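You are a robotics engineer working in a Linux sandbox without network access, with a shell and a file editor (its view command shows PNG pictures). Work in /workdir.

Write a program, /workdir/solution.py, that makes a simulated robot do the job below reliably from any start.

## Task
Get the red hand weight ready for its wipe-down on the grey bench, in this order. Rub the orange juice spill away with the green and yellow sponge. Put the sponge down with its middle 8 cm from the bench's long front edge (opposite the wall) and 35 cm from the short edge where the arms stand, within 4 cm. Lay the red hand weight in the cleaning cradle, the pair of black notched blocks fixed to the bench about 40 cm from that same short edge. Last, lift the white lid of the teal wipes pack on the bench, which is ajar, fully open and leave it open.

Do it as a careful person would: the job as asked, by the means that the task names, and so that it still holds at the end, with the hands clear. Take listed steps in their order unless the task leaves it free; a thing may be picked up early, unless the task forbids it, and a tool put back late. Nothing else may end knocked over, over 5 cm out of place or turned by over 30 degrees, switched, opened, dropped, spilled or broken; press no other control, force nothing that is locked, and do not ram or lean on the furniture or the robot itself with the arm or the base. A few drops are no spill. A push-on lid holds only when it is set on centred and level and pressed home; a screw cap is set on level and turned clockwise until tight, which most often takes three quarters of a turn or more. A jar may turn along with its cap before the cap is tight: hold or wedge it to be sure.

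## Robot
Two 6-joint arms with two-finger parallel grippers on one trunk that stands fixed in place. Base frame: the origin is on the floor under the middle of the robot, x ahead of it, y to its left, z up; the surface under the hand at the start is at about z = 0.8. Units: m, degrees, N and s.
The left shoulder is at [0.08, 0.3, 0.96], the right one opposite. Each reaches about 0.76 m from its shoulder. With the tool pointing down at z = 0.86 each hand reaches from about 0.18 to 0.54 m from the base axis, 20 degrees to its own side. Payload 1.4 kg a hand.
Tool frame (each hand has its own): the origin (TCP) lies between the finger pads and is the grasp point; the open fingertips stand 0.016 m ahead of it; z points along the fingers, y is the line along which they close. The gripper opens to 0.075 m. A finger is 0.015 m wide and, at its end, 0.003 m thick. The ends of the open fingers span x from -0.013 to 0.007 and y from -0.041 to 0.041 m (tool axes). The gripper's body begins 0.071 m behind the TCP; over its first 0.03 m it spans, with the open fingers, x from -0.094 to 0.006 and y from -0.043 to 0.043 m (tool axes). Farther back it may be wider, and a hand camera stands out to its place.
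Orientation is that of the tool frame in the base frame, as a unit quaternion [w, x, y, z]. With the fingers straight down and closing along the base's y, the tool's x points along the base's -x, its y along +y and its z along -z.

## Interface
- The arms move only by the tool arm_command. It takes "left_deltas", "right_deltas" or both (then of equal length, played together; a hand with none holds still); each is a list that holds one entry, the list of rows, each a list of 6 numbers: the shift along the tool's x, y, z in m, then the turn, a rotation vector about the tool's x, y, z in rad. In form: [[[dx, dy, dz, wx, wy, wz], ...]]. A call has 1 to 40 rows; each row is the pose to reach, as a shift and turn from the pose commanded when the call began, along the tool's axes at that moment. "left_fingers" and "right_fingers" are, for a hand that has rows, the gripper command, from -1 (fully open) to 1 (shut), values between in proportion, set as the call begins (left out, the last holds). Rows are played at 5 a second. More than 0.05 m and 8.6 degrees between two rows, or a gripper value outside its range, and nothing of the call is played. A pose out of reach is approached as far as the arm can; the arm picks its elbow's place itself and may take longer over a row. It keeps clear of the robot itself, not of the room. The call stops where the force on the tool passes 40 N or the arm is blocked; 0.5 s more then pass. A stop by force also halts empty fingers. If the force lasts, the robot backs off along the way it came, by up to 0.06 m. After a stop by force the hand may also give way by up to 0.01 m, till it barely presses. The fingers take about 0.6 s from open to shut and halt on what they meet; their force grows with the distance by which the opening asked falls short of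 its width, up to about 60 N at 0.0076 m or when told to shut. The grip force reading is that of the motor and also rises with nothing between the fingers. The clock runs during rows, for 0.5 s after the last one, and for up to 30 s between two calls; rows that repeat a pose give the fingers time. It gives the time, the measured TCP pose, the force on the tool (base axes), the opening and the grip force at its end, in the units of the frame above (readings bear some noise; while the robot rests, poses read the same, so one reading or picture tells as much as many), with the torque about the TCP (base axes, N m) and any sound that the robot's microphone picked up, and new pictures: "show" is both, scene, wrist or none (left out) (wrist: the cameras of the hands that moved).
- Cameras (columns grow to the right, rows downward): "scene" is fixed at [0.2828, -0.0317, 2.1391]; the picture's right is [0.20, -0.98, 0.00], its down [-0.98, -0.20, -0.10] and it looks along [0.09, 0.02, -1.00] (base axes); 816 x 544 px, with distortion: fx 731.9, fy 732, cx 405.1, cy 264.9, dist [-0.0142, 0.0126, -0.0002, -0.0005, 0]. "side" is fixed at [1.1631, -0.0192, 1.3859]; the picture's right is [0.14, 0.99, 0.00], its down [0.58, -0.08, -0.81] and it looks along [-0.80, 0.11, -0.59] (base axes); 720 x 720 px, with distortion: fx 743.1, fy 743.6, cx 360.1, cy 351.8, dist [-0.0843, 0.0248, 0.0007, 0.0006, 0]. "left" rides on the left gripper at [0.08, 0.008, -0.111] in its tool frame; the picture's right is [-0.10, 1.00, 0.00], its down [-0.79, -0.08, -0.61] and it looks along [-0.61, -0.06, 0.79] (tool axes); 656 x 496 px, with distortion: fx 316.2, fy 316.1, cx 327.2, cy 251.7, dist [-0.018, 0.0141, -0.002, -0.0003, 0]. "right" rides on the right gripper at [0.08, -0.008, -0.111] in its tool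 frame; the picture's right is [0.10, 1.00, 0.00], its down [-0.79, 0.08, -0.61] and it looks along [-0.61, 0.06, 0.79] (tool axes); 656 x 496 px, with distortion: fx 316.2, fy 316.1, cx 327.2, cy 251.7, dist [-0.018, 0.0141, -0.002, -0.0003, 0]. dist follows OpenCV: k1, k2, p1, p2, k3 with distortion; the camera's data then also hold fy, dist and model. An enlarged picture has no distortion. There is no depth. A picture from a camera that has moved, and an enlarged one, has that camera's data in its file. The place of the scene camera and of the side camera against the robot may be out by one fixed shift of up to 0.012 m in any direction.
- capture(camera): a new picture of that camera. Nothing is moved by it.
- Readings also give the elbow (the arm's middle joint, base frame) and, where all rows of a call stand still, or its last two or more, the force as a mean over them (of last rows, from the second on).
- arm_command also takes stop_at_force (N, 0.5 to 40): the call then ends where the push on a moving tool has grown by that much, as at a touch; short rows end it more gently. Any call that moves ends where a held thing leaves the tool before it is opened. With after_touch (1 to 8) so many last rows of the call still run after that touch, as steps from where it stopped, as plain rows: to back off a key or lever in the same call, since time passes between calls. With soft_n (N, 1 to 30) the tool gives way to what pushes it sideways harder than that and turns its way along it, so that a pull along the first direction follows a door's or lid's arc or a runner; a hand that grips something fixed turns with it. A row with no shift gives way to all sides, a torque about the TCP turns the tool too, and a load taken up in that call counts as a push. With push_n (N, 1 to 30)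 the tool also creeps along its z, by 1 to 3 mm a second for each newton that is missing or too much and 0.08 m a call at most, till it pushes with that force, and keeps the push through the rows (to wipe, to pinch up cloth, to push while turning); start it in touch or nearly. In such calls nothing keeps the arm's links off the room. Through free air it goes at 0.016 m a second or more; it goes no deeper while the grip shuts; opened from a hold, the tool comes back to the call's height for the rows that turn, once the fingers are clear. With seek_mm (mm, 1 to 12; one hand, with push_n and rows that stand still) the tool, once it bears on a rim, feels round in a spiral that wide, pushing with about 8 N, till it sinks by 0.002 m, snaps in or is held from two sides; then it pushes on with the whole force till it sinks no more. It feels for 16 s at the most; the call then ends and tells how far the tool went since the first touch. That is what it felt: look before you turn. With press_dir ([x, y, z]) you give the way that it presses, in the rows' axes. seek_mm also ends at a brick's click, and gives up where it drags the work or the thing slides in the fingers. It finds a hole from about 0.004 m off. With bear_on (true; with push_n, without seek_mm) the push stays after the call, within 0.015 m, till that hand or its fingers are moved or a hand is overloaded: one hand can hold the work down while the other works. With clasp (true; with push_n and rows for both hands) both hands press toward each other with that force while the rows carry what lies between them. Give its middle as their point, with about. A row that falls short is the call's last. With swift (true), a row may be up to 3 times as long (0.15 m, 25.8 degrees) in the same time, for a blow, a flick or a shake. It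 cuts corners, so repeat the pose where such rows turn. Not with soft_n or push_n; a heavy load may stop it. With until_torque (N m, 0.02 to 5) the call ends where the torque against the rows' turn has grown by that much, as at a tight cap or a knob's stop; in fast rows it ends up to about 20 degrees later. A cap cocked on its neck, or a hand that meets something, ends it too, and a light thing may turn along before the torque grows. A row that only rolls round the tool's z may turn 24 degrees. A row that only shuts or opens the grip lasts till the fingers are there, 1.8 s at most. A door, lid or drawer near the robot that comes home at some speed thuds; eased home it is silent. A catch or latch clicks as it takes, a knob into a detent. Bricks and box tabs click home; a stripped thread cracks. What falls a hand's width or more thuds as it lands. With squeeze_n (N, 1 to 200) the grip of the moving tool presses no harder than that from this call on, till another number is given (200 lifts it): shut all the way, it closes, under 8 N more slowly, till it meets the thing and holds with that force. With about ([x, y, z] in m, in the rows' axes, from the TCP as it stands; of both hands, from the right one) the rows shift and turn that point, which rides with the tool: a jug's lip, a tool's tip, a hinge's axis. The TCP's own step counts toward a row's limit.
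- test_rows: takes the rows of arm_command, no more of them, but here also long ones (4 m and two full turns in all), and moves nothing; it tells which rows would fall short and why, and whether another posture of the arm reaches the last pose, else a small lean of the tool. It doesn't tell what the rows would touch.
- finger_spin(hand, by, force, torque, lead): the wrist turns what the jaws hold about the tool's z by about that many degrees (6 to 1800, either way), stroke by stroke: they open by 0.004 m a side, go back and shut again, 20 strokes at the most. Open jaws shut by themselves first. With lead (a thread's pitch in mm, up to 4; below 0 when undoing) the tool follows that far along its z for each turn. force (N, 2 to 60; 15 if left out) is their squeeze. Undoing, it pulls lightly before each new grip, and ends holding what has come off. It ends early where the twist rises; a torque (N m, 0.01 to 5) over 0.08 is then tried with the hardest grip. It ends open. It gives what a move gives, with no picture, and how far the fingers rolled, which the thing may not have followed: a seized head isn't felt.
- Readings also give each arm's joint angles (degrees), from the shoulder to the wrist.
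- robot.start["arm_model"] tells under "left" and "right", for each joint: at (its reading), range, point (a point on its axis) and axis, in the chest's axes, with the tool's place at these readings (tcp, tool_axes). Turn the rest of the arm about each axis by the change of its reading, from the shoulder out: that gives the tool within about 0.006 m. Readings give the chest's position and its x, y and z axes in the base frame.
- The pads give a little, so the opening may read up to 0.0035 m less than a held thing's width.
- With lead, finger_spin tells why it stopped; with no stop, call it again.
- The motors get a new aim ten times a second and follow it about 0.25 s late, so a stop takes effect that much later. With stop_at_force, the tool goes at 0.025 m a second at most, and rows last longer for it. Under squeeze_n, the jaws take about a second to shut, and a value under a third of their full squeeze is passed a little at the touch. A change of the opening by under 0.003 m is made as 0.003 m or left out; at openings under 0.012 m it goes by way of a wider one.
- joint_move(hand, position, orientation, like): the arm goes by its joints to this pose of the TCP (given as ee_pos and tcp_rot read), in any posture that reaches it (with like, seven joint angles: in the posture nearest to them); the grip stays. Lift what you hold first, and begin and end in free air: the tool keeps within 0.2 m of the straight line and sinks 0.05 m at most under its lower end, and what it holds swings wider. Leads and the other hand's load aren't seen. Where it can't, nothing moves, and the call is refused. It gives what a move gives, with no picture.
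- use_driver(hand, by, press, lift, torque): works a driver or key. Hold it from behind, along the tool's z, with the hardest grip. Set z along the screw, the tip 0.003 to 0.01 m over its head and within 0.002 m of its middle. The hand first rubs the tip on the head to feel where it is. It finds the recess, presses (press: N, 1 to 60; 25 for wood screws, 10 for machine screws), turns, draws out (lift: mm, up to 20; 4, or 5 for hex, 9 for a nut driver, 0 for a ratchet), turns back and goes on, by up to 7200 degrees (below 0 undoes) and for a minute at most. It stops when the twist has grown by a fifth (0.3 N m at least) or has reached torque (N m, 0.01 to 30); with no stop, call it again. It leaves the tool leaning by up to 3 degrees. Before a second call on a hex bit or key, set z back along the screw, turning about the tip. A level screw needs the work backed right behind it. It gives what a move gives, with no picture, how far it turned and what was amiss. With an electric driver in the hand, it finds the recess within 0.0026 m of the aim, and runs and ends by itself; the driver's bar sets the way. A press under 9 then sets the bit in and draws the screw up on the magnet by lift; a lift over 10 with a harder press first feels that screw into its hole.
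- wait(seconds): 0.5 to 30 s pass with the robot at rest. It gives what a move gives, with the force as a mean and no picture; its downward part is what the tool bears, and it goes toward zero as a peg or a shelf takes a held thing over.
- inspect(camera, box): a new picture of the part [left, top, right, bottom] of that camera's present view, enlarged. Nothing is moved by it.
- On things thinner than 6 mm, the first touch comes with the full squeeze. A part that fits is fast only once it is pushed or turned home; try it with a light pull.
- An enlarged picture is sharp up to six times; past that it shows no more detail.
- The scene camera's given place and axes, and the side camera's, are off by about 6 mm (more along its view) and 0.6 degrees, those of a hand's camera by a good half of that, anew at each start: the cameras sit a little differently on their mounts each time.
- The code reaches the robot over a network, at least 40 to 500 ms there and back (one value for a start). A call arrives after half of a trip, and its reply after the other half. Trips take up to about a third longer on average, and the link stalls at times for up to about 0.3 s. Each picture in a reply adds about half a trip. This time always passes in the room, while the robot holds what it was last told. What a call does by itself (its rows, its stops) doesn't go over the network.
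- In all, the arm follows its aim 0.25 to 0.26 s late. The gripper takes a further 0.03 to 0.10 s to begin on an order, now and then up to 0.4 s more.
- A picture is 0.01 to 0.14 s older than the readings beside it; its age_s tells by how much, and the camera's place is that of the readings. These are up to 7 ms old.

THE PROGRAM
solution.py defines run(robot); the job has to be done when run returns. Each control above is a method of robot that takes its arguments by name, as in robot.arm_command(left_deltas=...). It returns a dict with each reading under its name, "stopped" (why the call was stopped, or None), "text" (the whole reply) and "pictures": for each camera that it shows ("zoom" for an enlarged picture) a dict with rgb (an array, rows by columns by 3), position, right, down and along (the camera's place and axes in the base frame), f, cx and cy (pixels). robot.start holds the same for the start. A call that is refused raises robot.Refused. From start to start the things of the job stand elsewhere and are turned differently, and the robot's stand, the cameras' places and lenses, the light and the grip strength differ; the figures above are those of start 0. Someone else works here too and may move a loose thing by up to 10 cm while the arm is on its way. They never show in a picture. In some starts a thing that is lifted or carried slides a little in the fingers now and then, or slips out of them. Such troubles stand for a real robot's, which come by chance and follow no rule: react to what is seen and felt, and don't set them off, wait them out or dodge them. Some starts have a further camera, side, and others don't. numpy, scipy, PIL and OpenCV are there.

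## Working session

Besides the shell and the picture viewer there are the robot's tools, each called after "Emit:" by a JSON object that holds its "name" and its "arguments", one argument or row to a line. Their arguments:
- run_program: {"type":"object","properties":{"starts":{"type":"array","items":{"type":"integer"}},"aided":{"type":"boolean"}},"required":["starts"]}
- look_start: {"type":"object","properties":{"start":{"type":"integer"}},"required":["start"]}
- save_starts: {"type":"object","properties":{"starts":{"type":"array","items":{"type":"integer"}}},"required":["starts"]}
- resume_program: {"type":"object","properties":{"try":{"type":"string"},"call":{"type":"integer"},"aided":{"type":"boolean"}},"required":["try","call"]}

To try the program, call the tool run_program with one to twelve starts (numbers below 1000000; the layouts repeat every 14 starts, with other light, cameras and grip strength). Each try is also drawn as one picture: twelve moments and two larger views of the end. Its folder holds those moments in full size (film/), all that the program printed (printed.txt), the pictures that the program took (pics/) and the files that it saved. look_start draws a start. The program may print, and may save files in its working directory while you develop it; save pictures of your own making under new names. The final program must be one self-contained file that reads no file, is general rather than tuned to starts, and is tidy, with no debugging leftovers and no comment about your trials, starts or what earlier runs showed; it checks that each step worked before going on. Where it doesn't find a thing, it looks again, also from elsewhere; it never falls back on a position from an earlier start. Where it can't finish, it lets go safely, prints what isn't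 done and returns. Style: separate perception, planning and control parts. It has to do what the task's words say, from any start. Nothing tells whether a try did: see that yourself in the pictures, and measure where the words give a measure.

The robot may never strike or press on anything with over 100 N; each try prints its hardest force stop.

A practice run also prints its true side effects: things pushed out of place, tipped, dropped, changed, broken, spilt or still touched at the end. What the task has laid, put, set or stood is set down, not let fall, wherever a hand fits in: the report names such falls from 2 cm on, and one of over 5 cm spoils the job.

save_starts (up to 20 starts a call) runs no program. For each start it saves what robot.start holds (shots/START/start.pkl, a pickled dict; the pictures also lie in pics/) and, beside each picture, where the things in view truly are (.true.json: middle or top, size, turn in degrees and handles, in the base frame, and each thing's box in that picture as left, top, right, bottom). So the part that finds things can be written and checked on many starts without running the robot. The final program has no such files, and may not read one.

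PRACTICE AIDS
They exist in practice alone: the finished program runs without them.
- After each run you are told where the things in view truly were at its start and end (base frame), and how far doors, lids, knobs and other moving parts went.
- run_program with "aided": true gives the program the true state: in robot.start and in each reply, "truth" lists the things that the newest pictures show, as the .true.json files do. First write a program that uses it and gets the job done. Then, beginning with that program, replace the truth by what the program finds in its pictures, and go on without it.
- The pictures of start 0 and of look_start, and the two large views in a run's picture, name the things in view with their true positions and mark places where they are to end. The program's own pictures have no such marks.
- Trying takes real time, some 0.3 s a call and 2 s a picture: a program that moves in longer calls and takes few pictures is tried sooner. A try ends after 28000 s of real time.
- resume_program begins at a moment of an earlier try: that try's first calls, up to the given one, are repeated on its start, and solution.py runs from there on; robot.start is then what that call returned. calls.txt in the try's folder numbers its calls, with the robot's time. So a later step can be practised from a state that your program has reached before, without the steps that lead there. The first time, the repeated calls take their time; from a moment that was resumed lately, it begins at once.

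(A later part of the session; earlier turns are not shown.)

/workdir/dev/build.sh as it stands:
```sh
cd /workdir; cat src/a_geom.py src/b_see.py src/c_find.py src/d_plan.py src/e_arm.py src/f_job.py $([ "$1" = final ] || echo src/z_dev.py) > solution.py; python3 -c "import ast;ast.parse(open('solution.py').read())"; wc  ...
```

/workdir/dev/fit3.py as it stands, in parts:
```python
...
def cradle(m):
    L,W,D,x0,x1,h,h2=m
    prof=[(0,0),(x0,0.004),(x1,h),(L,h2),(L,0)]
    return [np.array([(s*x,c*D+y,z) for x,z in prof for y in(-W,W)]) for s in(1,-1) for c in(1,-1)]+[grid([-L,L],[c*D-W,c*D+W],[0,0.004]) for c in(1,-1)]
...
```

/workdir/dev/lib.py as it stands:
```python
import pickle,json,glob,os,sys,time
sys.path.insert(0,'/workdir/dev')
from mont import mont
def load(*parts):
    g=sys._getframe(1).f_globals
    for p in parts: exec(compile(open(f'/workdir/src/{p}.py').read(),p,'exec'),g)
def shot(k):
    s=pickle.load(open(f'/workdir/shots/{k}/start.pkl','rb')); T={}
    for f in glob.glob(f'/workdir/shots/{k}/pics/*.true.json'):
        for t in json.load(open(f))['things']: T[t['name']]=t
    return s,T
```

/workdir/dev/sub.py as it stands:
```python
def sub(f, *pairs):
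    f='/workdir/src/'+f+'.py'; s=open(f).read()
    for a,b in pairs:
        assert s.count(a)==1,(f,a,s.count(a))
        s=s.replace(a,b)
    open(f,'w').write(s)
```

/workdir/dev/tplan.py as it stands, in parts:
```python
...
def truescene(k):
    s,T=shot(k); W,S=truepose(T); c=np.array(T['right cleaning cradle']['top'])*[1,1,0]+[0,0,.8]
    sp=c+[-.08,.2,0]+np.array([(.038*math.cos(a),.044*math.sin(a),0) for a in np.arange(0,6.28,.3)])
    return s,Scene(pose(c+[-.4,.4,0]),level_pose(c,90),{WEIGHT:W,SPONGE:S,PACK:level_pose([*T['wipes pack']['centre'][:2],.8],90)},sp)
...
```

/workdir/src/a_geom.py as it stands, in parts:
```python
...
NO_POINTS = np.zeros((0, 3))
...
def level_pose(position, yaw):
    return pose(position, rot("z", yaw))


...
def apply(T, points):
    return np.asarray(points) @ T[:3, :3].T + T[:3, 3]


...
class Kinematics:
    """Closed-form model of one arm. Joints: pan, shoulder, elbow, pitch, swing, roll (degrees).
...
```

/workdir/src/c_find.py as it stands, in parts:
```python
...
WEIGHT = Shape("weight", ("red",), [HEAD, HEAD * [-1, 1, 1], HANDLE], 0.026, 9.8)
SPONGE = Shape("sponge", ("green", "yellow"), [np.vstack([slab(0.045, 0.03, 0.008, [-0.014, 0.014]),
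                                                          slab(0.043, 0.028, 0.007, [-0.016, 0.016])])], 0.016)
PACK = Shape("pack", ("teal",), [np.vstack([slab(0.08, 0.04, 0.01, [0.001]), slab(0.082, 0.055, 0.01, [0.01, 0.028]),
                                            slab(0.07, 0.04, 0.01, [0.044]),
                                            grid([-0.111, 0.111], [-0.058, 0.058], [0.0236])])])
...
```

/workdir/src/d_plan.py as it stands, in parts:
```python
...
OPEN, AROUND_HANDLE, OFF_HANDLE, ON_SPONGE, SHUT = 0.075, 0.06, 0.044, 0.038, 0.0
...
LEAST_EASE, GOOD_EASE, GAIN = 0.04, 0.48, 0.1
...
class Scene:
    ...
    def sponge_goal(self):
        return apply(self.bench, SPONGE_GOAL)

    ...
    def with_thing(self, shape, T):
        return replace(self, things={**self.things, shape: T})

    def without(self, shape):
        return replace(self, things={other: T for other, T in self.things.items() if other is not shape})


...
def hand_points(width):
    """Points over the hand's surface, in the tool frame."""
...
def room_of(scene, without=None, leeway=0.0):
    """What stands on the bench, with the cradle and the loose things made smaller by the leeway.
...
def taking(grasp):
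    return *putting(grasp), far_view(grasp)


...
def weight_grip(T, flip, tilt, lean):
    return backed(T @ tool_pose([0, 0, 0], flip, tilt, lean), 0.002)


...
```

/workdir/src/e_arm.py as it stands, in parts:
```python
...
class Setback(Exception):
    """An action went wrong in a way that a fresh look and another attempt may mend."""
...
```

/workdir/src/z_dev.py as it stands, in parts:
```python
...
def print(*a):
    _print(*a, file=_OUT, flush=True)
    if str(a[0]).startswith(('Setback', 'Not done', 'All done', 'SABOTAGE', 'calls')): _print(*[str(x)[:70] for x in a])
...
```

```bash
cd /workdir; cat src/a_geom.py; ls runs | tail -20; cat runs/040_start317/calls.txt | head -40; cat runs/040_start317/printed.txt
```

```text
"""Wipes up the juice, puts the sponge down, lays the hand weight in its cradle and opens the wipes pack.

Parts: geometry, perception (pictures to poses), planning (poses to tool paths) and control (arms, and the job)."""

import collections
import itertools
import math
from dataclasses import dataclass, replace

import cv2
import numpy as np
from scipy.optimize import least_squares
from scipy.spatial.transform import Rotation

UP = np.array([0.0, 0.0, 1.0])
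BENCH_Z = 0.8
NO_POINTS = np.zeros((0, 3))


# ---------------------------------------------------------------- geometry

def rot(axis, degrees):
    c, s = math.cos(math.radians(degrees)), math.sin(math.radians(degrees))
    if axis == "x":
        return np.array([[1, 0, 0], [0, c, -s], [0, s, c]])
    if axis == "y":
        return np.array([[c, 0, s], [0, 1, 0], [-s, 0, c]])
    return np.array([[c, -s, 0], [s, c, 0], [0, 0, 1]])


def pose(position=(0, 0, 0), rotation=None):
    T = np.eye(4)
    T[:3, 3] = position
    if rotation is not None:
        T[:3, :3] = rotation
    return T


def level_pose(position, yaw):
    return pose(position, rot("z", yaw))


def inverse(T):
    return pose(-T[:3, :3].T @ T[:3, 3], T[:3, :3].T)


def apply(T, points):
    return np.asarray(points) @ T[:3, :3].T + T[:3, 3]


def shifted(T, shift):
    return pose(T[:3, 3] + shift, T[:3, :3])


def nudged(T, step):
    """T shifted by step[:3] and turned about its own origin by the rotation vector step[3:], in base axes."""
    return pose(T[:3, 3] + step[:3], cv2.Rodrigues(np.array(step[3:], float))[0] @ T[:3, :3])


def difference(A, B):
    """The step that nudges A onto B."""
    return np.r_[B[:3, 3] - A[:3, 3], Rotation.from_matrix(B[:3, :3] @ A[:3, :3].T).as_rotvec()]


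def yaw_of(T):
    return math.degrees(math.atan2(T[1, 0], T[0, 0]))


def wrap(degrees, period=360.0):
    return (degrees + period / 2) % period - period / 2


def grid(xs, ys, zs):
    return np.array(list(itertools.product(xs, ys, zs)), float)


def between(a, b, count):
    return np.linspace(np.asarray(a, float), np.asarray(b, float), count)


def near_patch(rim, point, margin):
    """Whether a point lies, seen from above, within a margin of the convex patch that the rim's points span."""
    hull = cv2.convexHull(np.float32(1000 * rim[:, :2]))
    return cv2.pointPolygonTest(hull, (1000 * point[0], 1000 * point[1]), True) > -1000 * margin


def tool_pose(position, heading, tilt, lean=0):
    """Fingers down, swung by tilt toward the heading, then by lean about the heading's line."""
    return pose(position, rot("z", heading) @ rot("x", lean) @ rot("y", 180 - tilt))


def backed(T, distance):
    """The tool pose T drawn back along its fingers."""
    return shifted(T, -distance * T[:3, 2])


class Kinematics:
    """Closed-form model of one arm. Joints: pan, shoulder, elbow, pitch, swing, roll (degrees).

    error is the step from the tool's pose as read to its pose among the things as the cameras place them."""

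    SOFTNESS = np.array([0.72, 0.72, 0.72, 5.73, 5.73, 5.73])  # degrees per N m

    def __init__(self, start, side):
        model = start["arm_model"][side]
        chest = pose(start["chest position"], np.array(start["chest axes"]).T)
        p = apply(chest, model["point"])
        tool = chest @ pose(model["tcp"], np.array(model["tool_axes"]).T)
        swing_axis = chest[:3, :3] @ model["axis"][5]
        wrist = p[5] + swing_axis * ((p[6] - p[5]) @ swing_axis)
        self.base = np.array([p[0, 0], p[0, 1], p[1, 2]])
        self.lead = np.linalg.norm(p[1] - self.base)
        self.upper, self.fore, self.drop = np.linalg.norm([p[3] - p[1], p[4] - p[3], wrist - p[4]], axis=1)
        bend = math.degrees(math.acos((p[3] - p[1]) @ (p[4] - p[3]) / self.upper / self.fore))
        self.straight = model["at"][3] - bend
        self.tip = tool[:3, :3].T @ (tool[:3, 3] - wrist)
        span = np.array(model["range"])
        self.low = np.array([-140, span[1, 0], self.straight, span[4, 0], span[5, 0] - 90, span[6, 0]])
        self.high = np.array([140, span[1, 1], span[3, 1], span[4, 1], span[5, 1] - 90, span[6, 1]])
        self.error = np.zeros(6)

    def forward(self, q):
        slopes = np.radians([q[1], q[1] + q[2] - self.straight, q[1] + q[2] + q[3]])
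        lengths = np.array([self.upper, self.fore, self.drop])
        wrist = self.base + rot("z", q[0]) @ [self.lead + lengths @ np.sin(slopes), 0, lengths @ np.cos(slopes)]
        R = rot("z", q[0]) @ rot("y", q[1] + q[2] + q[3]) @ rot("x", q[4]) @ rot("z", q[5])
        return pose(wrist + R @ self.tip, R)

    def solve(self, T):
        """Joint angles for a tool pose, and roughly how far (m) it lies within the arm's range."""
        w = T[:3, 3] - T[:3, :3] @ self.tip - self.base
        pan = math.degrees(math.atan2(w[1], w[0]))
        M = rot("z", -pan) @ T[:3, :3]
        pitch = math.atan2(M[0, 2], M[2, 2]) % (2 * math.pi)
        out = math.hypot(w[0], w[1]) - self.lead - self.drop * math.sin(pitch)
        up = w[2] - self.drop * math.cos(pitch)
        cosine = (out ** 2 + up ** 2 - self.upper ** 2 - self.fore ** 2) / (2 * self.upper * self.fore)
        bend = math.acos(min(1.0, max(-1.0, cosine)))
        shoulder = math.atan2(out, up) - math.atan2(self.fore * math.sin(bend), self.upper + self.fore * math.cos(bend))
        shoulder, elbow = math.degrees(shoulder), math.degrees(bend) + self.straight
        swing = -math.degrees(math.asin(min(1.0, max(-1.0, M[1, 2]))))
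        q = np.array([pan, shoulder, elbow, math.degrees(pitch) - shoulder - elbow, swing,
                      math.degrees(math.atan2(M[1, 0], M[1, 1]))])
        room = np.minimum(q - self.low, self.high - q)
        return q, min(self.upper + self.fore - math.hypot(out, up), 0.0015 * room.min() if bend else 0.0)

    def raised(self, q, z):
        """The posture q with the shoulder turned up until the TCP is at least at the height z."""
        x, _, h = rot("z", -q[0]) @ (self.forward(q)[:3, 3] - self.base) - [self.lead, 0, 0]
        turn = math.asin(min(1.0, (z - self.base[2]) / math.hypot(x, h))) - math.atan2(h, x)
        return q - [0, max(0.0, math.degrees(turn)), 0, 0, 0, 0]

    def sag(self, q, force):
        """The turn of the joints' aim with which the TCP exerts a force (N, base axes) and stays where it is."""
        levers = np.array([self.forward(q + turn)[:3, 3] for turn in np.eye(6)]) - self.forward(q)[:3, 3]
        return self.SOFTNESS * (levers @ force) / math.radians(1)

    def strides(self, postures):
        """How far the tool shifts (m) and turns (rad) from each of the postures to the next."""
        poses = [self.forward(q) for q in postures]
        steps = np.array([difference(A, B) for A, B in zip(poses, poses[1:])])
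        return np.linalg.norm(steps[:, :3], axis=1), np.linalg.norm(steps[:, 3:], axis=1)

    def reach(self, T):
        return self.solve(nudged(T, -self.error))

    def place(self, q):
        return nudged(self.forward(q), self.error)

    def line(self, poses):
        """Postures along straight lines from the first pose through the others."""
        postures = []
        for A, B in zip(poses, poses[1:]):
            step = difference(A, B)
            shares = np.linspace(0, 1, 2 + int(np.linalg.norm(step[:3]) / 0.008))[1:]
            postures += [self.reach(nudged(A, share * step))[0] for share in shares]
        return postures
039_start243
039_start244
039_start245
039_start248
039_start249
039_start262
039_start263
040_start308
040_start309
040_start310
040_start311
040_start312
040_start313
040_start314
040_start315
040_start316
040_start317
040_start318
040_start319
041_start317
1 3.8 s arm_command
2 6.2 s arm_command
3 6.5 s capture
4 28.9 s arm_command
5 32.8 s arm_command
6 33.1 s capture
7 34.3 s capture
8 38.0 s arm_command
9 38.3 s capture
10 39.5 s capture
11 42.5 s arm_command
12 43.5 s arm_command
13 45.3 s arm_command
14 47.3 s arm_command
15 55.9 s arm_command
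16 56.9 s arm_command
17 58.7 s arm_command
18 61.5 s arm_command
19 64.8 s arm_command
20 65.1 s capture
21 68.2 s arm_command
22 72.4 s arm_command
23 72.7 s capture
24 73.8 s capture
25 77.4 s arm_command
26 78.4 s arm_command
27 78.7 s capture
28 79.7 s capture
29 82.1 s arm_command
30 82.4 s capture
31 83.4 s capture
32 85.3 s arm_command
33 86.3 s arm_command
34 88.7 s arm_command
35 89.0 s capture
36 92.1 s arm_command
37 99.9 s arm_command
38 106.2 s arm_command
39 112.7 s arm_command
40 119.4 s arm_command
Setback: stopped in row 32 (right hand): the held thing left the tool; the commanded pose is now the measured one
Setback: the weight is hard to reach
Setback: the weight is hard to reach
Setback: the weight is hard to reach
Setback: the weight is hard to reach
Setback: the weight is hard to reach
Setback: the weight is hard to reach
Setback: the weight is hard to reach
Setback: the weight is hard to reach
Setback: the weight is hard to reach
Not done: lay the weight in the cradle; open the lid
```

```bash
cd /workdir/dev; cat > /tmp/e1.py <<'EOF'
from sub import sub
sub('f_job',
("""        An arm's first look can change much; if the plan turns out far harder than it seemed, the step is begun anew.\"\"\"
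""","""        An arm's first look can change much; if the plan turns out far harder than it seemed, the step is begun anew.
        If there is no plan at all, the next attempt gets more leeway.\"\"\"
"""),
("""        if plan.ease < least:
            raise Setback(f"the {shape.name} is hard to reach")
""","""        if plan.ease < LEAST_EASE:
            self.scene.leeway = min(self.scene.leeway + 0.004, self.MOST_LEEWAY)
        if plan.ease < least:
            raise Setback(f"the {shape.name} is hard to reach")
"""),
("    MOST_TRIES, MOST_STAGINGS = 9, 5\n","    MOST_TRIES, MOST_STAGINGS, MOST_LEEWAY = 12, 5, 0.016\n"),
("        self.scene = self.scene.without(shape)\n","        self.scene = replace(self.scene.without(shape), leeway=0.0)\n"),
)
EOF
python3 /tmp/e1.py 2>&1 || PYTHONPATH=. python3 /tmp/e1.py; cd ..; sh dev/build.sh; cat src/z_dev.py; cat dev/tcover.py
```

```text
Traceback (most recent call last):
  File "/tmp/e1.py", line 1, in <module>
    from sub import sub
ModuleNotFoundError: No module named 'sub'
1706 solution.py


# ---- development logging
import pickle, time, traceback
LOG = []
_OUT = open('trace.txt', 'w')
_print = print
def print(*a):
    _print(*a, file=_OUT, flush=True)
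    if str(a[0]).startswith(('Setback', 'Not done', 'All done', 'SABOTAGE', 'calls')): _print(*[str(x)[:70] for x in a])
STATE = {'n': 0, 'truth': {}}
def _fmt(v):
    if isinstance(v, np.ndarray):
        if v.shape == (4, 4): return f"T({(v[:3,3]).round(3).tolist()} yaw {yaw_of(v):.0f})"
        return str(v.round(4).tolist()) if v.size < 8 else f"arr{v.shape}"
    if isinstance(v, Plan): return f"Plan({v.ease:.2f} t{v.tilt} l{v.lean}{' turn' if v.then else ''})"
    if isinstance(v, Shape): return v.name
    if isinstance(v, Arm): return v.side
    if isinstance(v, float): return f"{v:.3f}"
    return str(v) if isinstance(v, (int, str, bool, type(None))) else '.'
def _trace(cls, name, show):
    f = getattr(cls, name)
    def g(self, *a, **k):
        if show == 'pre': print(f"[{STATE['n']}|{self.link.readings['clock']:.0f}s] {name}", *map(_fmt, a))
        r = f(self, *a, **k)
        if show != 'pre': print(f"   [{STATE['n']}] {name}", show(self, a, r))
        return r
    setattr(cls, name, g)
def _arm(x): return f"p {x.pose[:3,3].round(3)} F {x.reading('wrist_force')} w {x.width} g {x.reading('finger_force')}"
def _err(x): return f"err {(x.model.error[:3]*1000).round(1)} {np.degrees(x.model.error[3:]).round(1)}"
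def _off(x, T): d = difference(T, x.pose); return f"off {(d[:3]*1000).round(1)} {np.degrees(d[3:]).round(1)}"
for _n in ('bring_weight', 'use_sponge', 'wipe', 'cradle_weight', 'open_lid'): _trace(Job, _n, 'pre')
def _survey(s, a, r):
    return ' '.join(f"{k.name} {_fmt(v)}" for k, v in s.scene.things.items()) + f" cradle {_fmt(s.scene.cradle)} goal {s.scene.sponge_goal()[:2].round(3)}"
_trace(Job, 'survey', _survey)
_trace(Job, 'look_for_spill', lambda s, a, r: (np.ptp(s.scene.spill, axis=0)[:2].round(3), s.scene.spill.mean(axis=0)[:2].round(3)) if len(s.scene.spill) else 'clean')
_trace(Job, 'approach', lambda s, a, r: f"{_fmt(r)} q {a[0].model.reach(r.poses[0])[0].round()} tilt {math.degrees(math.acos(-r.poses[0][2,2])):.0f}")
_trace(Job, 'grasp', lambda s, a, r: f"{_arm(a[0])} {_off(a[0], a[2].poses[0])}")
_trace(Arm, 'check_landed', lambda s, a, r: f"{_arm(s)} {_off(s, a[0])} q {s.posture.round()}")
_trace(Arm, 'sight', lambda s, a, r: f"{_err(s)} mount {(s.mount[:3,3]*1000).round(1)} bias {s.bias.round(1)}")
_trace(Arm, 'misplacement', lambda s, a, r: f"{None if r is None else ((r[:3]*1000).round(1), np.degrees(r[3:]).round(1))} tips {(apply(inverse(a[1]) @ s.pose, [[0, s.width/2, .016], [0, -s.width/2, .016]])*1000).round(1).tolist()}")
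def _loud(f):
    def g(*a, **k):
        r = f(*a, **k); print(f"   [{STATE['n']}] {f.__name__}", r); return r
    return g
measure_lid, measure_overhang = _loud(measure_lid), _loud(measure_overhang)
_trace(Arm, 'slide', lambda s, a, r: f"{_arm(s)} {_off(s, a[0][-1])}")
_register = register
def register(view, tool, width, shape, T, doubt):
    r = _register(view, tool, width, shape, T, doubt)
    if r is None: print('   register failed')
    LOG.append(dict(kind='reg', n=STATE['n'], tool=tool, width=width, shape=shape.name, T=T, frame=view.frame, step=r, doubt=doubt))
    return r
_call = Link.call
def call(self, control, **k):
    r = _call(self, control, **k); STATE['n'] += 1
    if r.get('stopped'): print('   STOP', STATE['n'], r['stopped'][:150])
    for key in r:
        if 'reach' in key or 'sound' in key: print('   NOTE', STATE['n'], key, str(r[key])[:200])
    LOG.append(dict(kind=control, n=STATE['n'], args=k, pictures=r.get('pictures'), truth=r.get('truth'), text=r.get('text'), read={a: b for a, b in self.readings.items() if a not in ('pictures', 'truth', 'text', 'arm_model')}))
    return r
Link.call = call
_send = Arm.send
def send(self, targets, opening=None):
    r = _send(self, targets, opening)
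    LOG.append(dict(kind='send', n=STATE['n'], side=self.side, aim=self.aim, read=self.read_pose, held=self.held and self.held.name, F=self.reading('wrist_force'), M=self.reading('wrist_torque'), error=self.model.error, last=[self.model.solve(T)[0] for T in targets], load=self.force, bias=self.bias))
    return r
Arm.send = send
_run = run
def run(robot):
    t0 = time.time()
    if 'left' not in robot.start.get('pictures', {}):
        pics = {}
        for cam in ('scene', 'side', 'left', 'right'):
            try: pics.update(robot.capture(camera=cam)['pictures'])
            except robot.Refused: pass
        robot.start['pictures'] = pics
    try: _run(robot)
    except Exception: traceback.print_exc()
    print('calls', STATE['n'], 'real', round(time.time() - t0))
    pickle.dump(LOG, open('log.pkl', 'wb'))
from tplan import *
import random,os
from multiprocessing import Pool
BODY=np.vstack([grid(np.linspace(-.083,-.046,3),[-.028,0,.028],[-.005]),grid(np.linspace(.046,.083,3),[-.028,0,.028],[-.005]),grid(np.linspace(-.04,.04,5),[-.014,.014],[0])])
def one(i):
    rng=random.Random(i); k=[0,5,9,8][i%4]; s,sc=truescene(k); L,R=Kinematics(s,'left'),Kinematics(s,'right')
    for K in (L,R): K.error=np.r_[[rng.gauss(0,.008) for _ in range(3)],[rng.gauss(0,.04) for _ in range(3)]]
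    sc=replace(sc.with_thing(SPONGE,level_pose(sc.sponge_goal(),-5)),spill=NO_POINTS); c=sc.cradle[:3,3]
    solid=Boxes([(sc.cradle,p) for p in CRADLE.parts]+[(sc.things[x],x.parts[0]) for x in (SPONGE,PACK)]+[(pose([c[0]+dx,c[1]+dy,.8]),grid([-r,r],[-r,r],[0,.1])) for dx,dy,r in ((-.32,-.27,.04),(-.2,-.27,.035))])
    while 1:
        T=level_pose([c[0]+rng.uniform(-.37,.0),c[1]+rng.uniform(-.1,.36),.826],rng.uniform(0,180)); p=apply(T,BODY)
        if solid.clearance(p).min()>0 and all(sc.on_bench(x,-.01) for x in p): break
    sc=sc.with_thing(WEIGHT,T); qr=R.solve(tool_pose([.3,-.3,1.02],0,20))[0]
    d=plan_weight_grasp(R,sc,qr).ease
    g=[max([x.ease for x in weight_grasps(K,sc,MOVE_TILTS,MOVE_LEANS)],default=-1) for K in (L,R)] if d<.3 else [0,0]
    return k,*(T[:2,3]-c[:2]),yaw_of(T),max(d,-1),*g,Boxes([(sc.things[PACK],PACK.parts[0])]).clearance(p).min(),i
if __name__=='__main__':
    with Pool(2) as pool: r=np.array(pool.map(one,range(int(sys.argv[1])),4))
    np.save(sys.argv[2],r); best=r[:,4:7].max(axis=1)
    print('n',len(r),'fail',(best<.04).sum(),'low',((best>=.04)&(best<.2)).sum())
    im=np.full((620,760,3),255,np.uint8); px=lambda x,y:(int(540-y*1200),int(80-x*1200))
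    for a,b in (((-.305,-.096),(-.195,.126)),((-.065,.061),(.065,.105)),((-.065,-.105),(.065,-.061)),((-.095,.29),(-.005,.35)),((-.4,.4),(.1,-.2))): cv2.rectangle(im,px(*a),px(*b),(0,0,0),1)
    for row,b in sorted(zip(r.tolist(),best),key=lambda z:-z[1]):
        u=np.array([math.cos(math.radians(row[3])),math.sin(math.radians(row[3]))])*.02; m=np.array(row[1:3])
        cv2.line(im,px(*(m-u)),px(*(m+u)),(0,0,255) if b<.04 else (0,160,255) if b<.2 else (190,230,190),2 if b<.2 else 1)
    cv2.imwrite('/tmp/cover.png',im)
```

Emit:
{"name": "resume_program", "arguments": {
  "try": "040_start317",
  "call": 19
}}

```text
start 317: the program ran to its end; ended at 306 s after 64 calls; force stops 0; side effects: none; picture: runs/042_start317/film.png
truly, at the start (base frame, m): sponge middle [0.386, 0.164, 0.816]; hand weight middle [0.42, 0.05, 0.826], turned 90.0 degrees; right cleaning cradle top [0.68, -0.16, 0.804], turned 90.0 degrees; bench wipes pack lid middle [0.437, -0.145, 0.873], turned to 30.0 degrees (shut 0.0, open 150.0); paper cup middle [0.36, -0.43, 0.856], turned 90.0 degrees; dial middle [0.48, -0.43, 0.848], turned to 0.0 degrees (shut 0.0, open 355.0); wet wipe middle [0.43, -0.145, 0.834], its own corners [[0.448, -0.065, 0.833], [0.412, -0.065, 0.834], [0.412, -0.225, 0.834], [0.448, -0.225, 0.833]], 39% lying open; wipes pack middle [0.43, -0.145, 0.823], turned 180.0 degrees; kitchen timer middle [0.48, -0.43, 0.817], turned -180.0 degrees; kitchen scale tare button middle [0.745, -0.314, 0.819], slid to -0.0 (shut 0.0, open 0.002); right bench drawer middle [0.577, 0.07, 0.66], slid to 0.0 (shut 0.0, open 0.36); kitchen scale middle [0.8, -0.4, 0.809], turned 180.0 degrees
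truly, at the end (base frame, m): sponge middle [0.641, 0.155, 0.816]; cleaning bench top top [0.98, -0.14, 0.8], turned 90.0 degrees; hand weight middle [0.527, -0.194, 0.826], turned 6.0 degrees; right cleaning cradle top [0.68, -0.16, 0.804], turned 90.0 degrees; bench wipes pack lid middle [0.436, -0.145, 0.873], turned to 30.0 degrees (shut 0.0, open 150.0); paper cup middle [0.36, -0.43, 0.856], turned 90.0 degrees; wet wipe middle [0.429, -0.145, 0.834], its own corners [[0.447, -0.065, 0.833], [0.411, -0.065, 0.834], [0.412, -0.225, 0.834], [0.448, -0.225, 0.833]], 39% lying open; dial middle [0.48, -0.43, 0.848], turned to 0.0 degrees (shut 0.0, open 355.0); wipes pack middle [0.429, -0.145, 0.823], turned -180.0 degrees; kitchen timer middle [0.48, -0.43, 0.817], turned -180.0 degrees
truly, parts that move: bench wipes pack lid turns from 0 (shut) to 150 (open) degrees: 30 at the start, 30 to 30 on the way, 30 at the end; dial turns from 0 (shut) to 355 (open) degrees: 0 at the start, 0 to 0 on the way, 0 at the end; kitchen scale tare button slides from 0 (shut) to 2 (open) mm: -0 at the start, -0 to -0 on the way, -0 at the end; right bench drawer slides from 0 (shut) to 360 (open) mm: 0 at the start, 0 to 0 on the way, 0 at the end
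Setback: the weight is hard to reach
Setback: the weight is hard to reach
Setback: the weight is hard to reach
Setback: the weight is hard to reach
Setback: the weight is hard to reach
Setback: the weight is hard to reach
Setback: the weight is hard to reach
Setback: the weight is hard to reach
Setback: the weight is hard to reach
Setback: the weight is hard to reach
Setback: the weight is hard to reach
Setback: the weight is hard to reach
Not done: lay the weight in the cradle; open the lid
calls 60 real 633
```

```bash
cd /workdir; cat runs/042_start317/trace.txt | cut -c1-260 | head -40; cat dev/tplan.py; cat src/b_see.py
```

```text
   [1] survey sponge T([0.381, 0.167, 0.816] yaw 61) weight T([0.523, -0.193, 0.826] yaw 96) pack T([0.426, -0.146, 0.8] yaw 91) cradle T([0.675, -0.159, 0.8] yaw 90) goal [0.629 0.158]
   [1] look_for_spill (array([0.076, 0.087]), array([0.595, 0.044]))
[1|65s] use_sponge
   [5] misplacement (array([ -1.2,   5.5, -11.2]), array([0.5, 0.2, 0.1])) tips [[-62.3, 44.9, 79.4], [-72.0, -29.5, 79.5]]
   [5] sight err [ -1.2   5.5 -11.2] [0.5 0.2 0.1] mount [  77.4    7.3 -106.3] bias [0. 0. 0. 0. 0. 0.]
   [8] misplacement (array([-2.5,  0.1,  1.6]), array([ 0.4, -0.1, -0.3])) tips [[-36.4, 42.2, 42.7], [-45.9, -32.3, 42.5]]
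   [8] sight err [-3.7  5.6 -9.6] [ 0.9  0.1 -0.2] mount [  77.4    7.3 -106.3] bias [ 0.   0.2  0.   0.  -0.2  0. ]
   [8] approach Plan(0.50 t0.0 l0.0) q [-35.  24. 111.  44. -34. -89.] tilt 35
   [11] misplacement (array([-0.2,  0.2,  1.9]), array([-0. , -0.4, -0.8])) tips [[-23.0, 38.7, 24.5], [-32.4, -35.7, 23.8]]
   [11] sight err [-3.9  5.8 -7.7] [ 0.8 -0.3 -0.9] mount [  77.4    7.3 -106.3] bias [ 0.   0.2  0.   0.  -0.2  0. ]
   [16] misplacement (array([0.7, 0.4, 3.2]), array([ 0.6, -0.8, -0.9])) tips [[-3.5, 38.2, -8.9], [-12.4, -36.4, -8.9]]
   [18] grasp p [0.373 0.153 0.824] F [0.1, -0.3, 0.8] w 0.0392 g 6.7 off [ 0.8 -1.2  0.9] [-0.1 -0.1  0.3]
[18|101s] wipe left 4
   [19] check_landed p [0.606 0.131 0.82 ] F [-4.1, 1.1, 4.7] w 0.0392 g 6.6 off [-0.8  2.5 -3.3] [ 0.1  0.3 -0.5] q [-17.  54.  65.  27.   1.  -1.]
   [20] slide p [0.606 0.128 0.819] F [1.5, -3.7, 2.8] w 0.0392 g 6.8 off [-0.5  0.  -4.1] [ 0.1  0.2 -0.1]
   [21] slide p [0.62  0.125 0.819] F [2.8, -4.2, 3.7] w 0.0392 g 6.6 off [ 0.3  1.2 -4.5] [ 0.  -0.1 -0.1]
   [22] slide p [0.593 0.132 0.819] F [-0.4, -3.7, 3.0] w 0.0392 g 6.5 off [-1.  -0.2 -4.5] [-0.2  0.4 -0.3]
   [24] look_for_spill clean
   [25] check_landed p [0.614 0.164 0.821] F [-10.9, 2.5, 3.3] w 0.0391 g 6.4 off [-0.1  1.7 -1.6] [-0.1 -0.1 -0. ] q [-14.  53.  67.  26.   0.  -1.]
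   [30] survey sponge T([0.637, 0.157, 0.816] yaw 170) weight T([0.523, -0.193, 0.826] yaw 96) pack T([0.426, -0.146, 0.8] yaw 91) cradle T([0.675, -0.159, 0.8] yaw 90) goal [0.629 0.158]
   [31] look_for_spill clean
[31|145s] cradle_weight
[31|145s] bring_weight right .
Setback: the weight is hard to reach
   [32] survey sponge T([0.637, 0.157, 0.816] yaw 170) weight T([0.523, -0.193, 0.826] yaw 96) pack T([0.426, -0.146, 0.8] yaw 91) cradle T([0.675, -0.159, 0.8] yaw 90) goal [0.629 0.158]
   [33] look_for_spill clean
[33|145s] cradle_weight
[33|145s] bring_weight right .
   [37] misplacement (array([-0.6, -5.6,  3.3]), array([-1.2, -1. ,  0.8])) tips [[-42.2, 31.7, 83.3], [-41.6, -28.1, 83.7]]
   [37] sight err [-0.6 -5.6  3.3] [-1.2 -1.   0.8] mount [  76.7   -7.1 -107.8] bias [0. 0. 0. 0. 0. 0.]
Setback: the weight is hard to reach
   [39] survey sponge T([0.637, 0.157, 0.816] yaw 170) weight T([0.523, -0.193, 0.826] yaw 96) pack T([0.426, -0.146, 0.8] yaw 91) cradle T([0.675, -0.159, 0.8] yaw 90) goal [0.629 0.158]
   [40] look_for_spill clean
[40|194s] cradle_weight
[40|194s] bring_weight right .
Setback: the weight is hard to reach
   [41] survey sponge T([0.637, 0.157, 0.816] yaw 170) weight T([0.523, -0.193, 0.826] yaw 96) pack T([0.426, -0.146, 0.8] yaw 91) cradle T([0.675, -0.159, 0.8] yaw 90) goal [0.629 0.158]
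   [42] look_for_spill clean
[42|194s] cradle_weight
[42|194s] bring_weight right .
from lib import *
load('a_geom','b_see','c_find','d_plan')
from tfind import truepose
def truescene(k):
    s,T=shot(k); W,S=truepose(T); c=np.array(T['right cleaning cradle']['top'])*[1,1,0]+[0,0,.8]
    sp=c+[-.08,.2,0]+np.array([(.038*math.cos(a),.044*math.sin(a),0) for a in np.arange(0,6.28,.3)])
    return s,Scene(pose(c+[-.4,.4,0]),level_pose(c,90),{WEIGHT:W,SPONGE:S,PACK:level_pose([*T['wipes pack']['centre'][:2],.8],90)},sp)
def desc(arm,p):
    if not len(p.poses): return 'none'
    T=p.poses[0]; return f'{p.ease:.2f} q{arm.reach(T)[0].round().astype(int)} tilt {math.degrees(math.acos(-T[2,2])):.0f}'+(' TURN' if p.then else '')
def P(T): return 'None' if T is None else f'{T[:2,3].round(2)} {yaw_of(T):.0f}'
def un(p): return (p.poses[0] if len(p.poses) else None,p.ease,p.then.ease)
def study(s,sc,name):
    L,R=Kinematics(s,'left'),Kinematics(s,'right'); t0=time.time()
    ql=L.solve(tool_pose([.3,.5,1],40,20))[0]; qr=R.solve(tool_pose([.3,-.3,1.02],0,20))[0]
    p=plan_sponge(L,sc,ql); o=f'{name} S {P(sc.things[SPONGE])} W {P(sc.things[WEIGHT])}: '+desc(L,p); e1=p.ease
    if p.ease<GOOD_EASE:
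        bare=plan_sponge(L,sc.without(WEIGHT),ql); o+=f' bare {bare.ease:.2f}'
        if bare.ease>max(0,p.ease)+0.1:
            sw=sponge_sweep(L,sc.without(WEIGHT),bare); opts=[(g,*un(plan_staging(g,R,sc,sw))) for g in (L,R)]
            for g,t,a,b in opts: o+=f' | {"LR"[g is R]} {P(t)} {a:.2f} {b:.2f}'+('' if t is None else f' -> {plan_sponge(L,sc.with_thing(WEIGHT,t),ql).ease:.2f}')
            g,t,a,b=max(opts,key=lambda x:min(x[2],GOOD_EASE)+np.clip(x[3],0,GOOD_EASE))
            if t is not None: sc=sc.with_thing(WEIGHT,t); e1=min(a,plan_sponge(L,sc,ql).ease)
    print(o,f'{time.time()-t0:.1f}s'); t0=time.time()
    sc=replace(sc.with_thing(SPONGE,level_pose(sc.sponge_goal(),-5)),spill=np.zeros((0,3))); puts=cradle_puts(R,sc)
    p=plan_weight_grasp(R,sc,qr,puts); o='      weight '+desc(R,p); e2=p.ease
    if p.ease>0:
        qs=[R.reach(T)[0] for T in p.poses]; o+=f' t{p.tilt} l{p.lean} put {qs[1].round()} sag '+str([round(1000*np.linalg.norm((R.forward(q+R.sag(q,9.8*UP))-R.forward(q))[:3,3])) for q in qs])
    if p.ease<GOOD_EASE:
        t,a,b=un(plan_staging(L,R,sc,np.zeros((0,3)))); o+=f' STAGE {P(t)} {a:.2f} {b:.2f}'; e2=max(e2,min(a,b))
    sc=sc.with_thing(WEIGHT,sc.cradle@SEAT)
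    print(o,'regrasp',round(plan_weight_grasp(R,sc,qr,puts).ease,2),'lid',round(plan_lid(R,sc).ease,2),f'{time.time()-t0:.1f}s',flush=True)
    return e1,e2
if __name__=='__main__':
  for k in map(int,sys.argv[1:]) if sys.argv[1:] else range(14): study(*truescene(k),k)


# ---------------------------------------------------------------- perception: pictures and outlines

# name: hue range (degrees), least saturation, least chroma as a share of the bench's brightness
COLOURS = {
    "red": (-22, 13, 0.45, 0.12),
    "orange": (15, 42, 0.16, 0.14),
    "yellow": (36, 75, 0.33, 0.09),
    "green": (75, 165, 0.11, 0.06),
    "teal": (168, 202, 0.38, 0.20),
}


class View:
    """One picture, undistorted and white-balanced, with its camera."""

    def __init__(self, picture):
        axes = np.column_stack([picture["right"], picture["down"], picture["along"]])
        self.frame = pose(picture["position"], Rotation.from_matrix(axes).as_matrix())
        self.focal = np.array([picture["f"], picture.get("fy", picture["f"])], float)
        self.centre = np.array([picture["cx"], picture["cy"]], float)
        rgb = np.asarray(picture["rgb"], np.float32)
        valid = np.ones(rgb.shape[:2], np.uint8)
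        if picture.get("dist") is not None:
            K = np.array([[self.focal[0], 0, self.centre[0]], [0, self.focal[1], self.centre[1]], [0, 0, 1]])
            distortion = np.array(picture["dist"], float)
            maps = cv2.initUndistortRectifyMap(K, distortion, None, K, rgb.shape[1::-1], cv2.CV_32FC1)
            rgb = cv2.remap(rgb, *maps, cv2.INTER_LINEAR, borderMode=cv2.BORDER_REPLICATE)
            valid = cv2.remap(valid, *maps, cv2.INTER_NEAREST)
        self.valid, self.beyond = valid, 1 - np.pad(valid[1:-1, 1:-1], 1)
        rgb = cv2.GaussianBlur(rgb, (0, 0), 0.9)
        sample = rgb[::4, ::4].reshape(-1, 3)
        grey = sample[np.ptp(sample, axis=1) < 0.3 * sample.max(axis=1)]
        level = grey.mean(axis=1)
        low, high = np.percentile(level, [70, 92])
        self.rgb = rgb / np.median(grey[(level >= low) & (level <= high)], axis=0).astype(np.float32)
        self.hue, self.saturation, self.value = cv2.split(cv2.cvtColor(self.rgb, cv2.COLOR_RGB2HSV))

    def project(self, points, frame=None):
        local = apply(inverse(self.frame if frame is None else frame), points)
        return local[..., :2] / np.maximum(local[..., 2:], 0.01) * self.focal + self.centre

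    def on_plane(self, pixels, z):
        slopes = (np.asarray(pixels, float) - self.centre) / self.focal
        rays = np.concatenate([slopes, np.ones_like(slopes[..., :1])], -1) @ self.frame[:3, :3].T
        return self.frame[:3, 3] + rays * (z - self.frame[2, 3]) / np.minimum(rays[..., 2:], -1e-3)

    def mask(self, *colours):
        found = np.zeros(self.valid.shape, bool)
        for name in colours:
            if name == "black":
                found |= self.value < 0.42
                continue
            low, high, saturation, chroma = COLOURS[name]
            found |= (((self.hue - low) % 360 <= high - low) & (self.saturation > saturation)
                      & (self.saturation * self.value > chroma))
        return cv2.morphologyEx(found.astype(np.uint8) & self.valid, cv2.MORPH_OPEN, np.ones((3, 3), np.uint8))

    def paint(self, parts, frame=None):
        """The pixels that convex parts (arrays of points in the base frame) would cover."""
        canvas = np.zeros(self.valid.shape, np.uint8)
        for part in parts:
            corners = np.clip(self.project(part, frame), -1e4, 1e4)
            cv2.fillConvexPoly(canvas, cv2.convexHull(np.round(corners).astype(np.int32)), 1)
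        return canvas


def grown(mask, pixels):
    return cv2.dilate(mask, cv2.getStructuringElement(cv2.MORPH_ELLIPSE, (2 * pixels + 1,) * 2))


def blobs(mask, least=25):
    """The mask's connected pieces with their holes filled, largest first."""
    contours = cv2.findContours(mask, cv2.RETR_EXTERNAL, cv2.CHAIN_APPROX_SIMPLE)[0]
    for contour in sorted(contours, key=cv2.contourArea, reverse=True):
        if cv2.contourArea(contour) >= least:
            yield cv2.drawContours(np.zeros_like(mask), [contour], -1, 1, cv2.FILLED)


def outline(view, mask, hidden=None, most=220):
    """Points on the mask's border, but for those where the picture ends or something stands in front."""
    blind = grown(view.beyond if hidden is None else view.beyond | hidden, 3)
    contours = cv2.findContours(mask, cv2.RETR_EXTERNAL, cv2.CHAIN_APPROX_NONE)[0]
    points = np.vstack([c[:, 0] for c in contours] + [np.zeros((0, 2), int)])
    points = points[blind[points[:, 1], points[:, 0]] == 0]
    return points[::len(points) // most + 1].astype(float)


def outline_misfit(view, points, parts, frame=None):
    """Signed distances (pixels) from outline points to the silhouette of convex parts."""
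    distances = []
    for part in parts:
        corners = view.project(part, frame)
        corners = corners[cv2.convexHull(corners.astype(np.float32), returnPoints=False)[:, 0]]
        edges = np.roll(corners, -1, axis=0) - corners
        normals = edges[:, ::-1] * [1, -1] / (np.linalg.norm(edges, axis=1, keepdims=True) + 1e-9)
        distances.append((points @ normals.T - (corners * normals).sum(axis=1)).max(axis=1))
    return np.min(distances, axis=0) + 0.5
```

View /workdir/runs/042_start317/film.png

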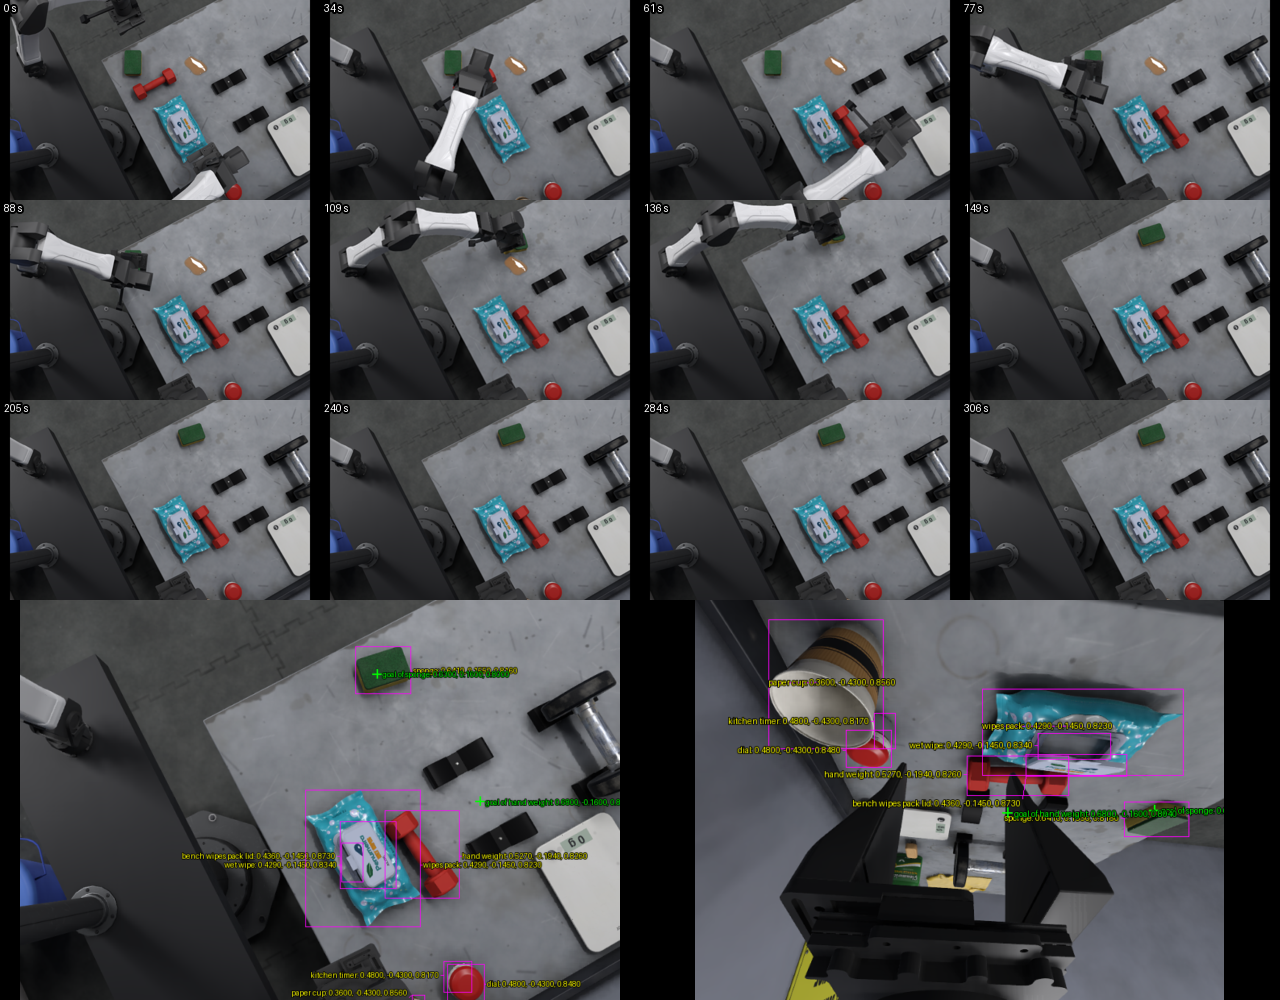

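```bash
cd /workdir/dev; sed -n 1,200p ../src/c_find.py | grep -n "Shape\|PACK\|LID\|HINGE\|WEIGHT\|NOTCH\|CRADLE" | head -40; cat > t317.py <<'EOF'
from tplan import *
s,sc=truescene(9); L,R=Kinematics(s,'left'),Kinematics(s,'right')
sc=replace(sc.with_thing(SPONGE,level_pose(sc.sponge_goal(),-5)),spill=NO_POINTS)
T=level_pose([.527,-.194,.826],96); sc=sc.with_thing(WEIGHT,T)
print(sc.cradle[:3,3], sc.things[PACK][:3,3])
for K,n in ((R,'R'),(L,'L')):
  for lee in (0,.008):
    room=room_of(sc,WEIGHT,lee); pts=hand_points(OFF_HANDLE); out=[]
    for flip in (0,180):
      for tilt in range(-36,46,9):
        for lean in range(-48,49,12):
            g=weight_grip(T,flip,tilt,lean); ps=taking(g)
            reach=[K.reach(x)[1]/.025 for x in ps]
            behind=np.maximum(.016-pts[:,2],0); worst=(9,)
            for j,x in enumerate(ps):
                pl=apply(x,pts); loc=pl@room.frames[:,:3,:3].transpose(0,2,1)+room.frames[:,None,:3,3]; b=abs(loc)-room.halves[:,None]
                d=(np.linalg.norm(np.maximum(b,0),axis=2)+np.minimum(b.max(axis=2),0))/(.01+.07*behind)
                bi,pi=np.unravel_index(d.argmin(),d.shape); worst=min(worst,(round(d.min(),2),j,bi,pts[pi].round(3).tolist()))
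            out.append((round(min(min(reach),worst[0]),2),flip,tilt,lean,np.round(reach,2).tolist(),worst))
    print(n,lee,len(room.halves)); [print('  ',o) for o in sorted(out,reverse=True)[:7]]
EOF
python3 t317.py
```

```text
19:class Shape:
33:WEIGHT = Shape("weight", ("red",), [HEAD, HEAD * [-1, 1, 1], HANDLE], 0.026, 9.8)
34:SPONGE = Shape("sponge", ("green", "yellow"), [np.vstack([slab(0.045, 0.03, 0.008, [-0.014, 0.014]),
36:PACK = Shape("pack", ("teal",), [np.vstack([slab(0.08, 0.04, 0.01, [0.001]), slab(0.082, 0.055, 0.01, [0.01, 0.028]),
39:NOTCH = np.array([(0, 0), (0.014, 0.004), (0.051, 0.024), (0.065, 0.019), (0.065, 0)])
40:RAMP = np.array([(x, y, z) for x in (0.061, 0.105) for y, z in NOTCH])
41:CRADLE = Shape("cradle", ("black",), [RAMP * [a, b, 1] for a in (1, -1) for b in (1, -1)]
43:LOOSE = (SPONGE, WEIGHT, PACK)
45:CRADLE_SEAT = 0.004
46:HINGE = np.array([0.0, -0.037, 0.05])
47:LID = grid([-0.055, 0.055], [0, 0.083], [-0.002, 0.008])
48:LID_FRONT = np.array([between((0.016 * side, 0.073, 0.003), (0.038 * side, 0.073, 0.003), 12) for side in (1, -1)])
49:LID_AJAR, LID_OPEN = 30.0, 150.0
56:    return pack @ pose(HINGE, rot("x", angle))
84:    if shape is PACK and len(points):
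156:            T, misfit = fit_on_plane(view, CRADLE, a[0] | b[0], level_pose([*(a[1] + b[1]) / 2, BENCH_Z], yaw))
164:    body = np.vstack(WEIGHT.parts)
166:    ground = np.where((abs(abs(x) - 0.083) < 0.018) & (abs(y) < 0.061), np.interp(abs(y), *NOTCH.T), 0)
[ 0.68 -0.16  0.8 ] [ 0.43  -0.145  0.8  ]
R 0 14
   (np.float64(-0.01), 0, 27, 0, [1.5, 1.26, 1.01, 0.73, 1.25, 0.97, -0.01], (np.float64(0.08), 0, np.int64(1), [0.007, 0.04, -0.022]))
   (np.float64(-0.06), 180, -18, 0, [1.53, 1.3, 1.06, 0.8, 1.29, 1.03, 0.07], (np.float64(-0.06), 0, np.int64(13), [0.007, -0.045, -0.035]))
   (np.float64(-0.07), 180, -9, 0, [1.51, 1.29, 1.05, 0.79, 1.26, 0.99, 0.02], (np.float64(-0.07), 0, np.int64(13), [0.007, -0.045, -0.035]))
   (np.float64(-0.07), 180, -27, 0, [1.49, 1.25, 1.0, 0.73, 1.27, 1.02, 0.02], (np.float64(-0.07), 0, np.int64(13), [0.007, -0.045, -0.035]))
   (np.float64(-0.09), 0, 9, 0, [1.41, 1.18, 0.94, 0.68, 1.15, 0.86, -0.09], (np.float64(0.07), 0, np.int64(13), [-0.042, 0.04, -0.022]))
   (np.float64(-0.1), 0, 18, 0, [1.48, 1.26, 1.01, 0.75, 1.22, 0.94, 0.0], (np.float64(-0.1), 0, np.int64(13), [-0.042, 0.04, -0.022]))
   (np.float64(-0.13), 180, 0, 0, [1.43, 1.21, 0.96, 0.7, 1.18, 0.9, -0.13], (np.float64(-0.13), 0, np.int64(13), [0.007, -0.045, -0.035]))
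R 0.008 14
   (np.float64(-0.0), 180, -27, 24, [2.18, 2.27, 2.36, 2.46, 2.18, 2.18, 2.38], (np.float64(-0.0), 4, np.int64(13), [0.007, -0.04, -0.022]))
   (np.float64(-0.01), 0, 27, 0, [1.5, 1.26, 1.01, 0.73, 1.25, 0.97, -0.01], (np.float64(0.25), 0, np.int64(13), [-0.042, 0.04, -0.022]))
   (np.float64(-0.02), 180, -27, 12, [2.18, 2.26, 2.34, 2.13, 2.18, 2.18, 1.58], (np.float64(-0.02), 0, np.int64(13), [0.007, -0.045, -0.035]))
   (np.float64(-0.06), 180, -18, 0, [1.53, 1.3, 1.06, 0.8, 1.29, 1.03, 0.07], (np.float64(-0.06), 0, np.int64(13), [0.007, -0.045, -0.035]))
   (np.float64(-0.07), 180, -9, 0, [1.51, 1.29, 1.05, 0.79, 1.26, 0.99, 0.02], (np.float64(-0.07), 0, np.int64(13), [0.007, -0.045, -0.035]))
   (np.float64(-0.07), 180, -27, 0, [1.49, 1.25, 1.0, 0.73, 1.27, 1.02, 0.02], (np.float64(-0.07), 0, np.int64(13), [0.007, -0.045, -0.035]))
   (np.float64(-0.09), 0, 9, 0, [1.41, 1.18, 0.94, 0.68, 1.15, 0.86, -0.09], (np.float64(0.07), 0, np.int64(13), [-0.042, 0.04, -0.022]))
L 0 14
   (np.float64(-0.7), 180, 45, 12, [-0.4, 0.02, 0.41, 0.78, -0.53, -0.7, 1.11], (np.float64(-0.57), 1, np.int64(13), [0.007, -0.055, -0.06]))
   (np.float64(-0.96), 180, 36, 24, [-0.34, 0.1, 0.52, 0.92, -0.47, -0.65, 1.3], (np.float64(-0.96), 0, np.int64(1), [0.007, -0.045, -0.035]))
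   (np.float64(-1.0), 180, 45, 24, [0.64, 1.16, 1.66, 2.14, 0.53, 0.38, 2.53], (np.float64(-1.0), 0, np.int64(1), [0.007, -0.045, -0.035]))
   (np.float64(-1.14), 0, -27, -12, [-0.25, -1.14, -1.12, -1.1, -0.37, -0.53, -0.32], (np.float64(-1.07), 0, np.int64(1), [-0.067, 0.05, -0.047]))
   (np.float64(-1.16), 0, -18, -24, [-0.05, -1.1, -1.11, -1.12, -0.18, -0.35, -0.15], (np.float64(-1.16), 0, np.int64(1), [-0.055, 0.045, -0.035]))
   (np.float64(-1.16), 0, -36, -12, [-1.16, -1.13, -1.1, -1.07, -1.16, -1.16, -1.12], (np.float64(-1.09), 0, np.int64(1), [-0.08, 0.055, -0.06]))
   (np.float64(-1.24), 180, 27, 36, [-0.37, 0.08, 0.5, 0.91, -0.49, -0.65, 1.4], (np.float64(-1.24), 0, np.int64(1), [0.007, -0.045, -0.035]))
L 0.008 14
   (np.float64(-0.62), 180, 45, 24, [0.64, 1.16, 1.66, 2.14, 0.53, 0.38, 2.53], (np.float64(-0.62), 1, np.int64(13), [-0.027, -0.055, -0.065]))
   (np.float64(-0.7), 180, 45, 12, [-0.4, 0.02, 0.41, 0.78, -0.53, -0.7, 1.11], (np.float64(-0.57), 1, np.int64(13), [0.007, -0.055, -0.06]))
   (np.float64(-0.73), 180, 27, 36, [-0.37, 0.08, 0.5, 0.91, -0.49, -0.65, 1.4], (np.float64(-0.73), 3, np.int64(13), [-0.03, -0.035, -0.009]))
   (np.float64(-0.78), 180, 36, 36, [0.68, 1.22, 1.75, 2.25, 0.58, 0.44, 2.75], (np.float64(-0.78), 3, np.int64(13), [-0.042, -0.04, -0.022]))
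   (np.float64(-0.82), 180, 45, 36, [1.57, 2.18, 2.78, 3.37, 1.49, 1.37, 3.85], (np.float64(-0.82), 0, np.int64(1), [0.007, -0.05, -0.047]))
   (np.float64(-0.84), 180, 36, 24, [-0.34, 0.1, 0.52, 0.92, -0.47, -0.65, 1.3], (np.float64(-0.84), 3, np.int64(13), [0.007, -0.035, -0.009]))
   (np.float64(-0.86), 180, 36, 48, [1.53, 2.16, 2.78, 3.38, 1.48, 1.39, 3.82], (np.float64(-0.86), 1, np.int64(1), [0.007, -0.05, -0.047]))
```

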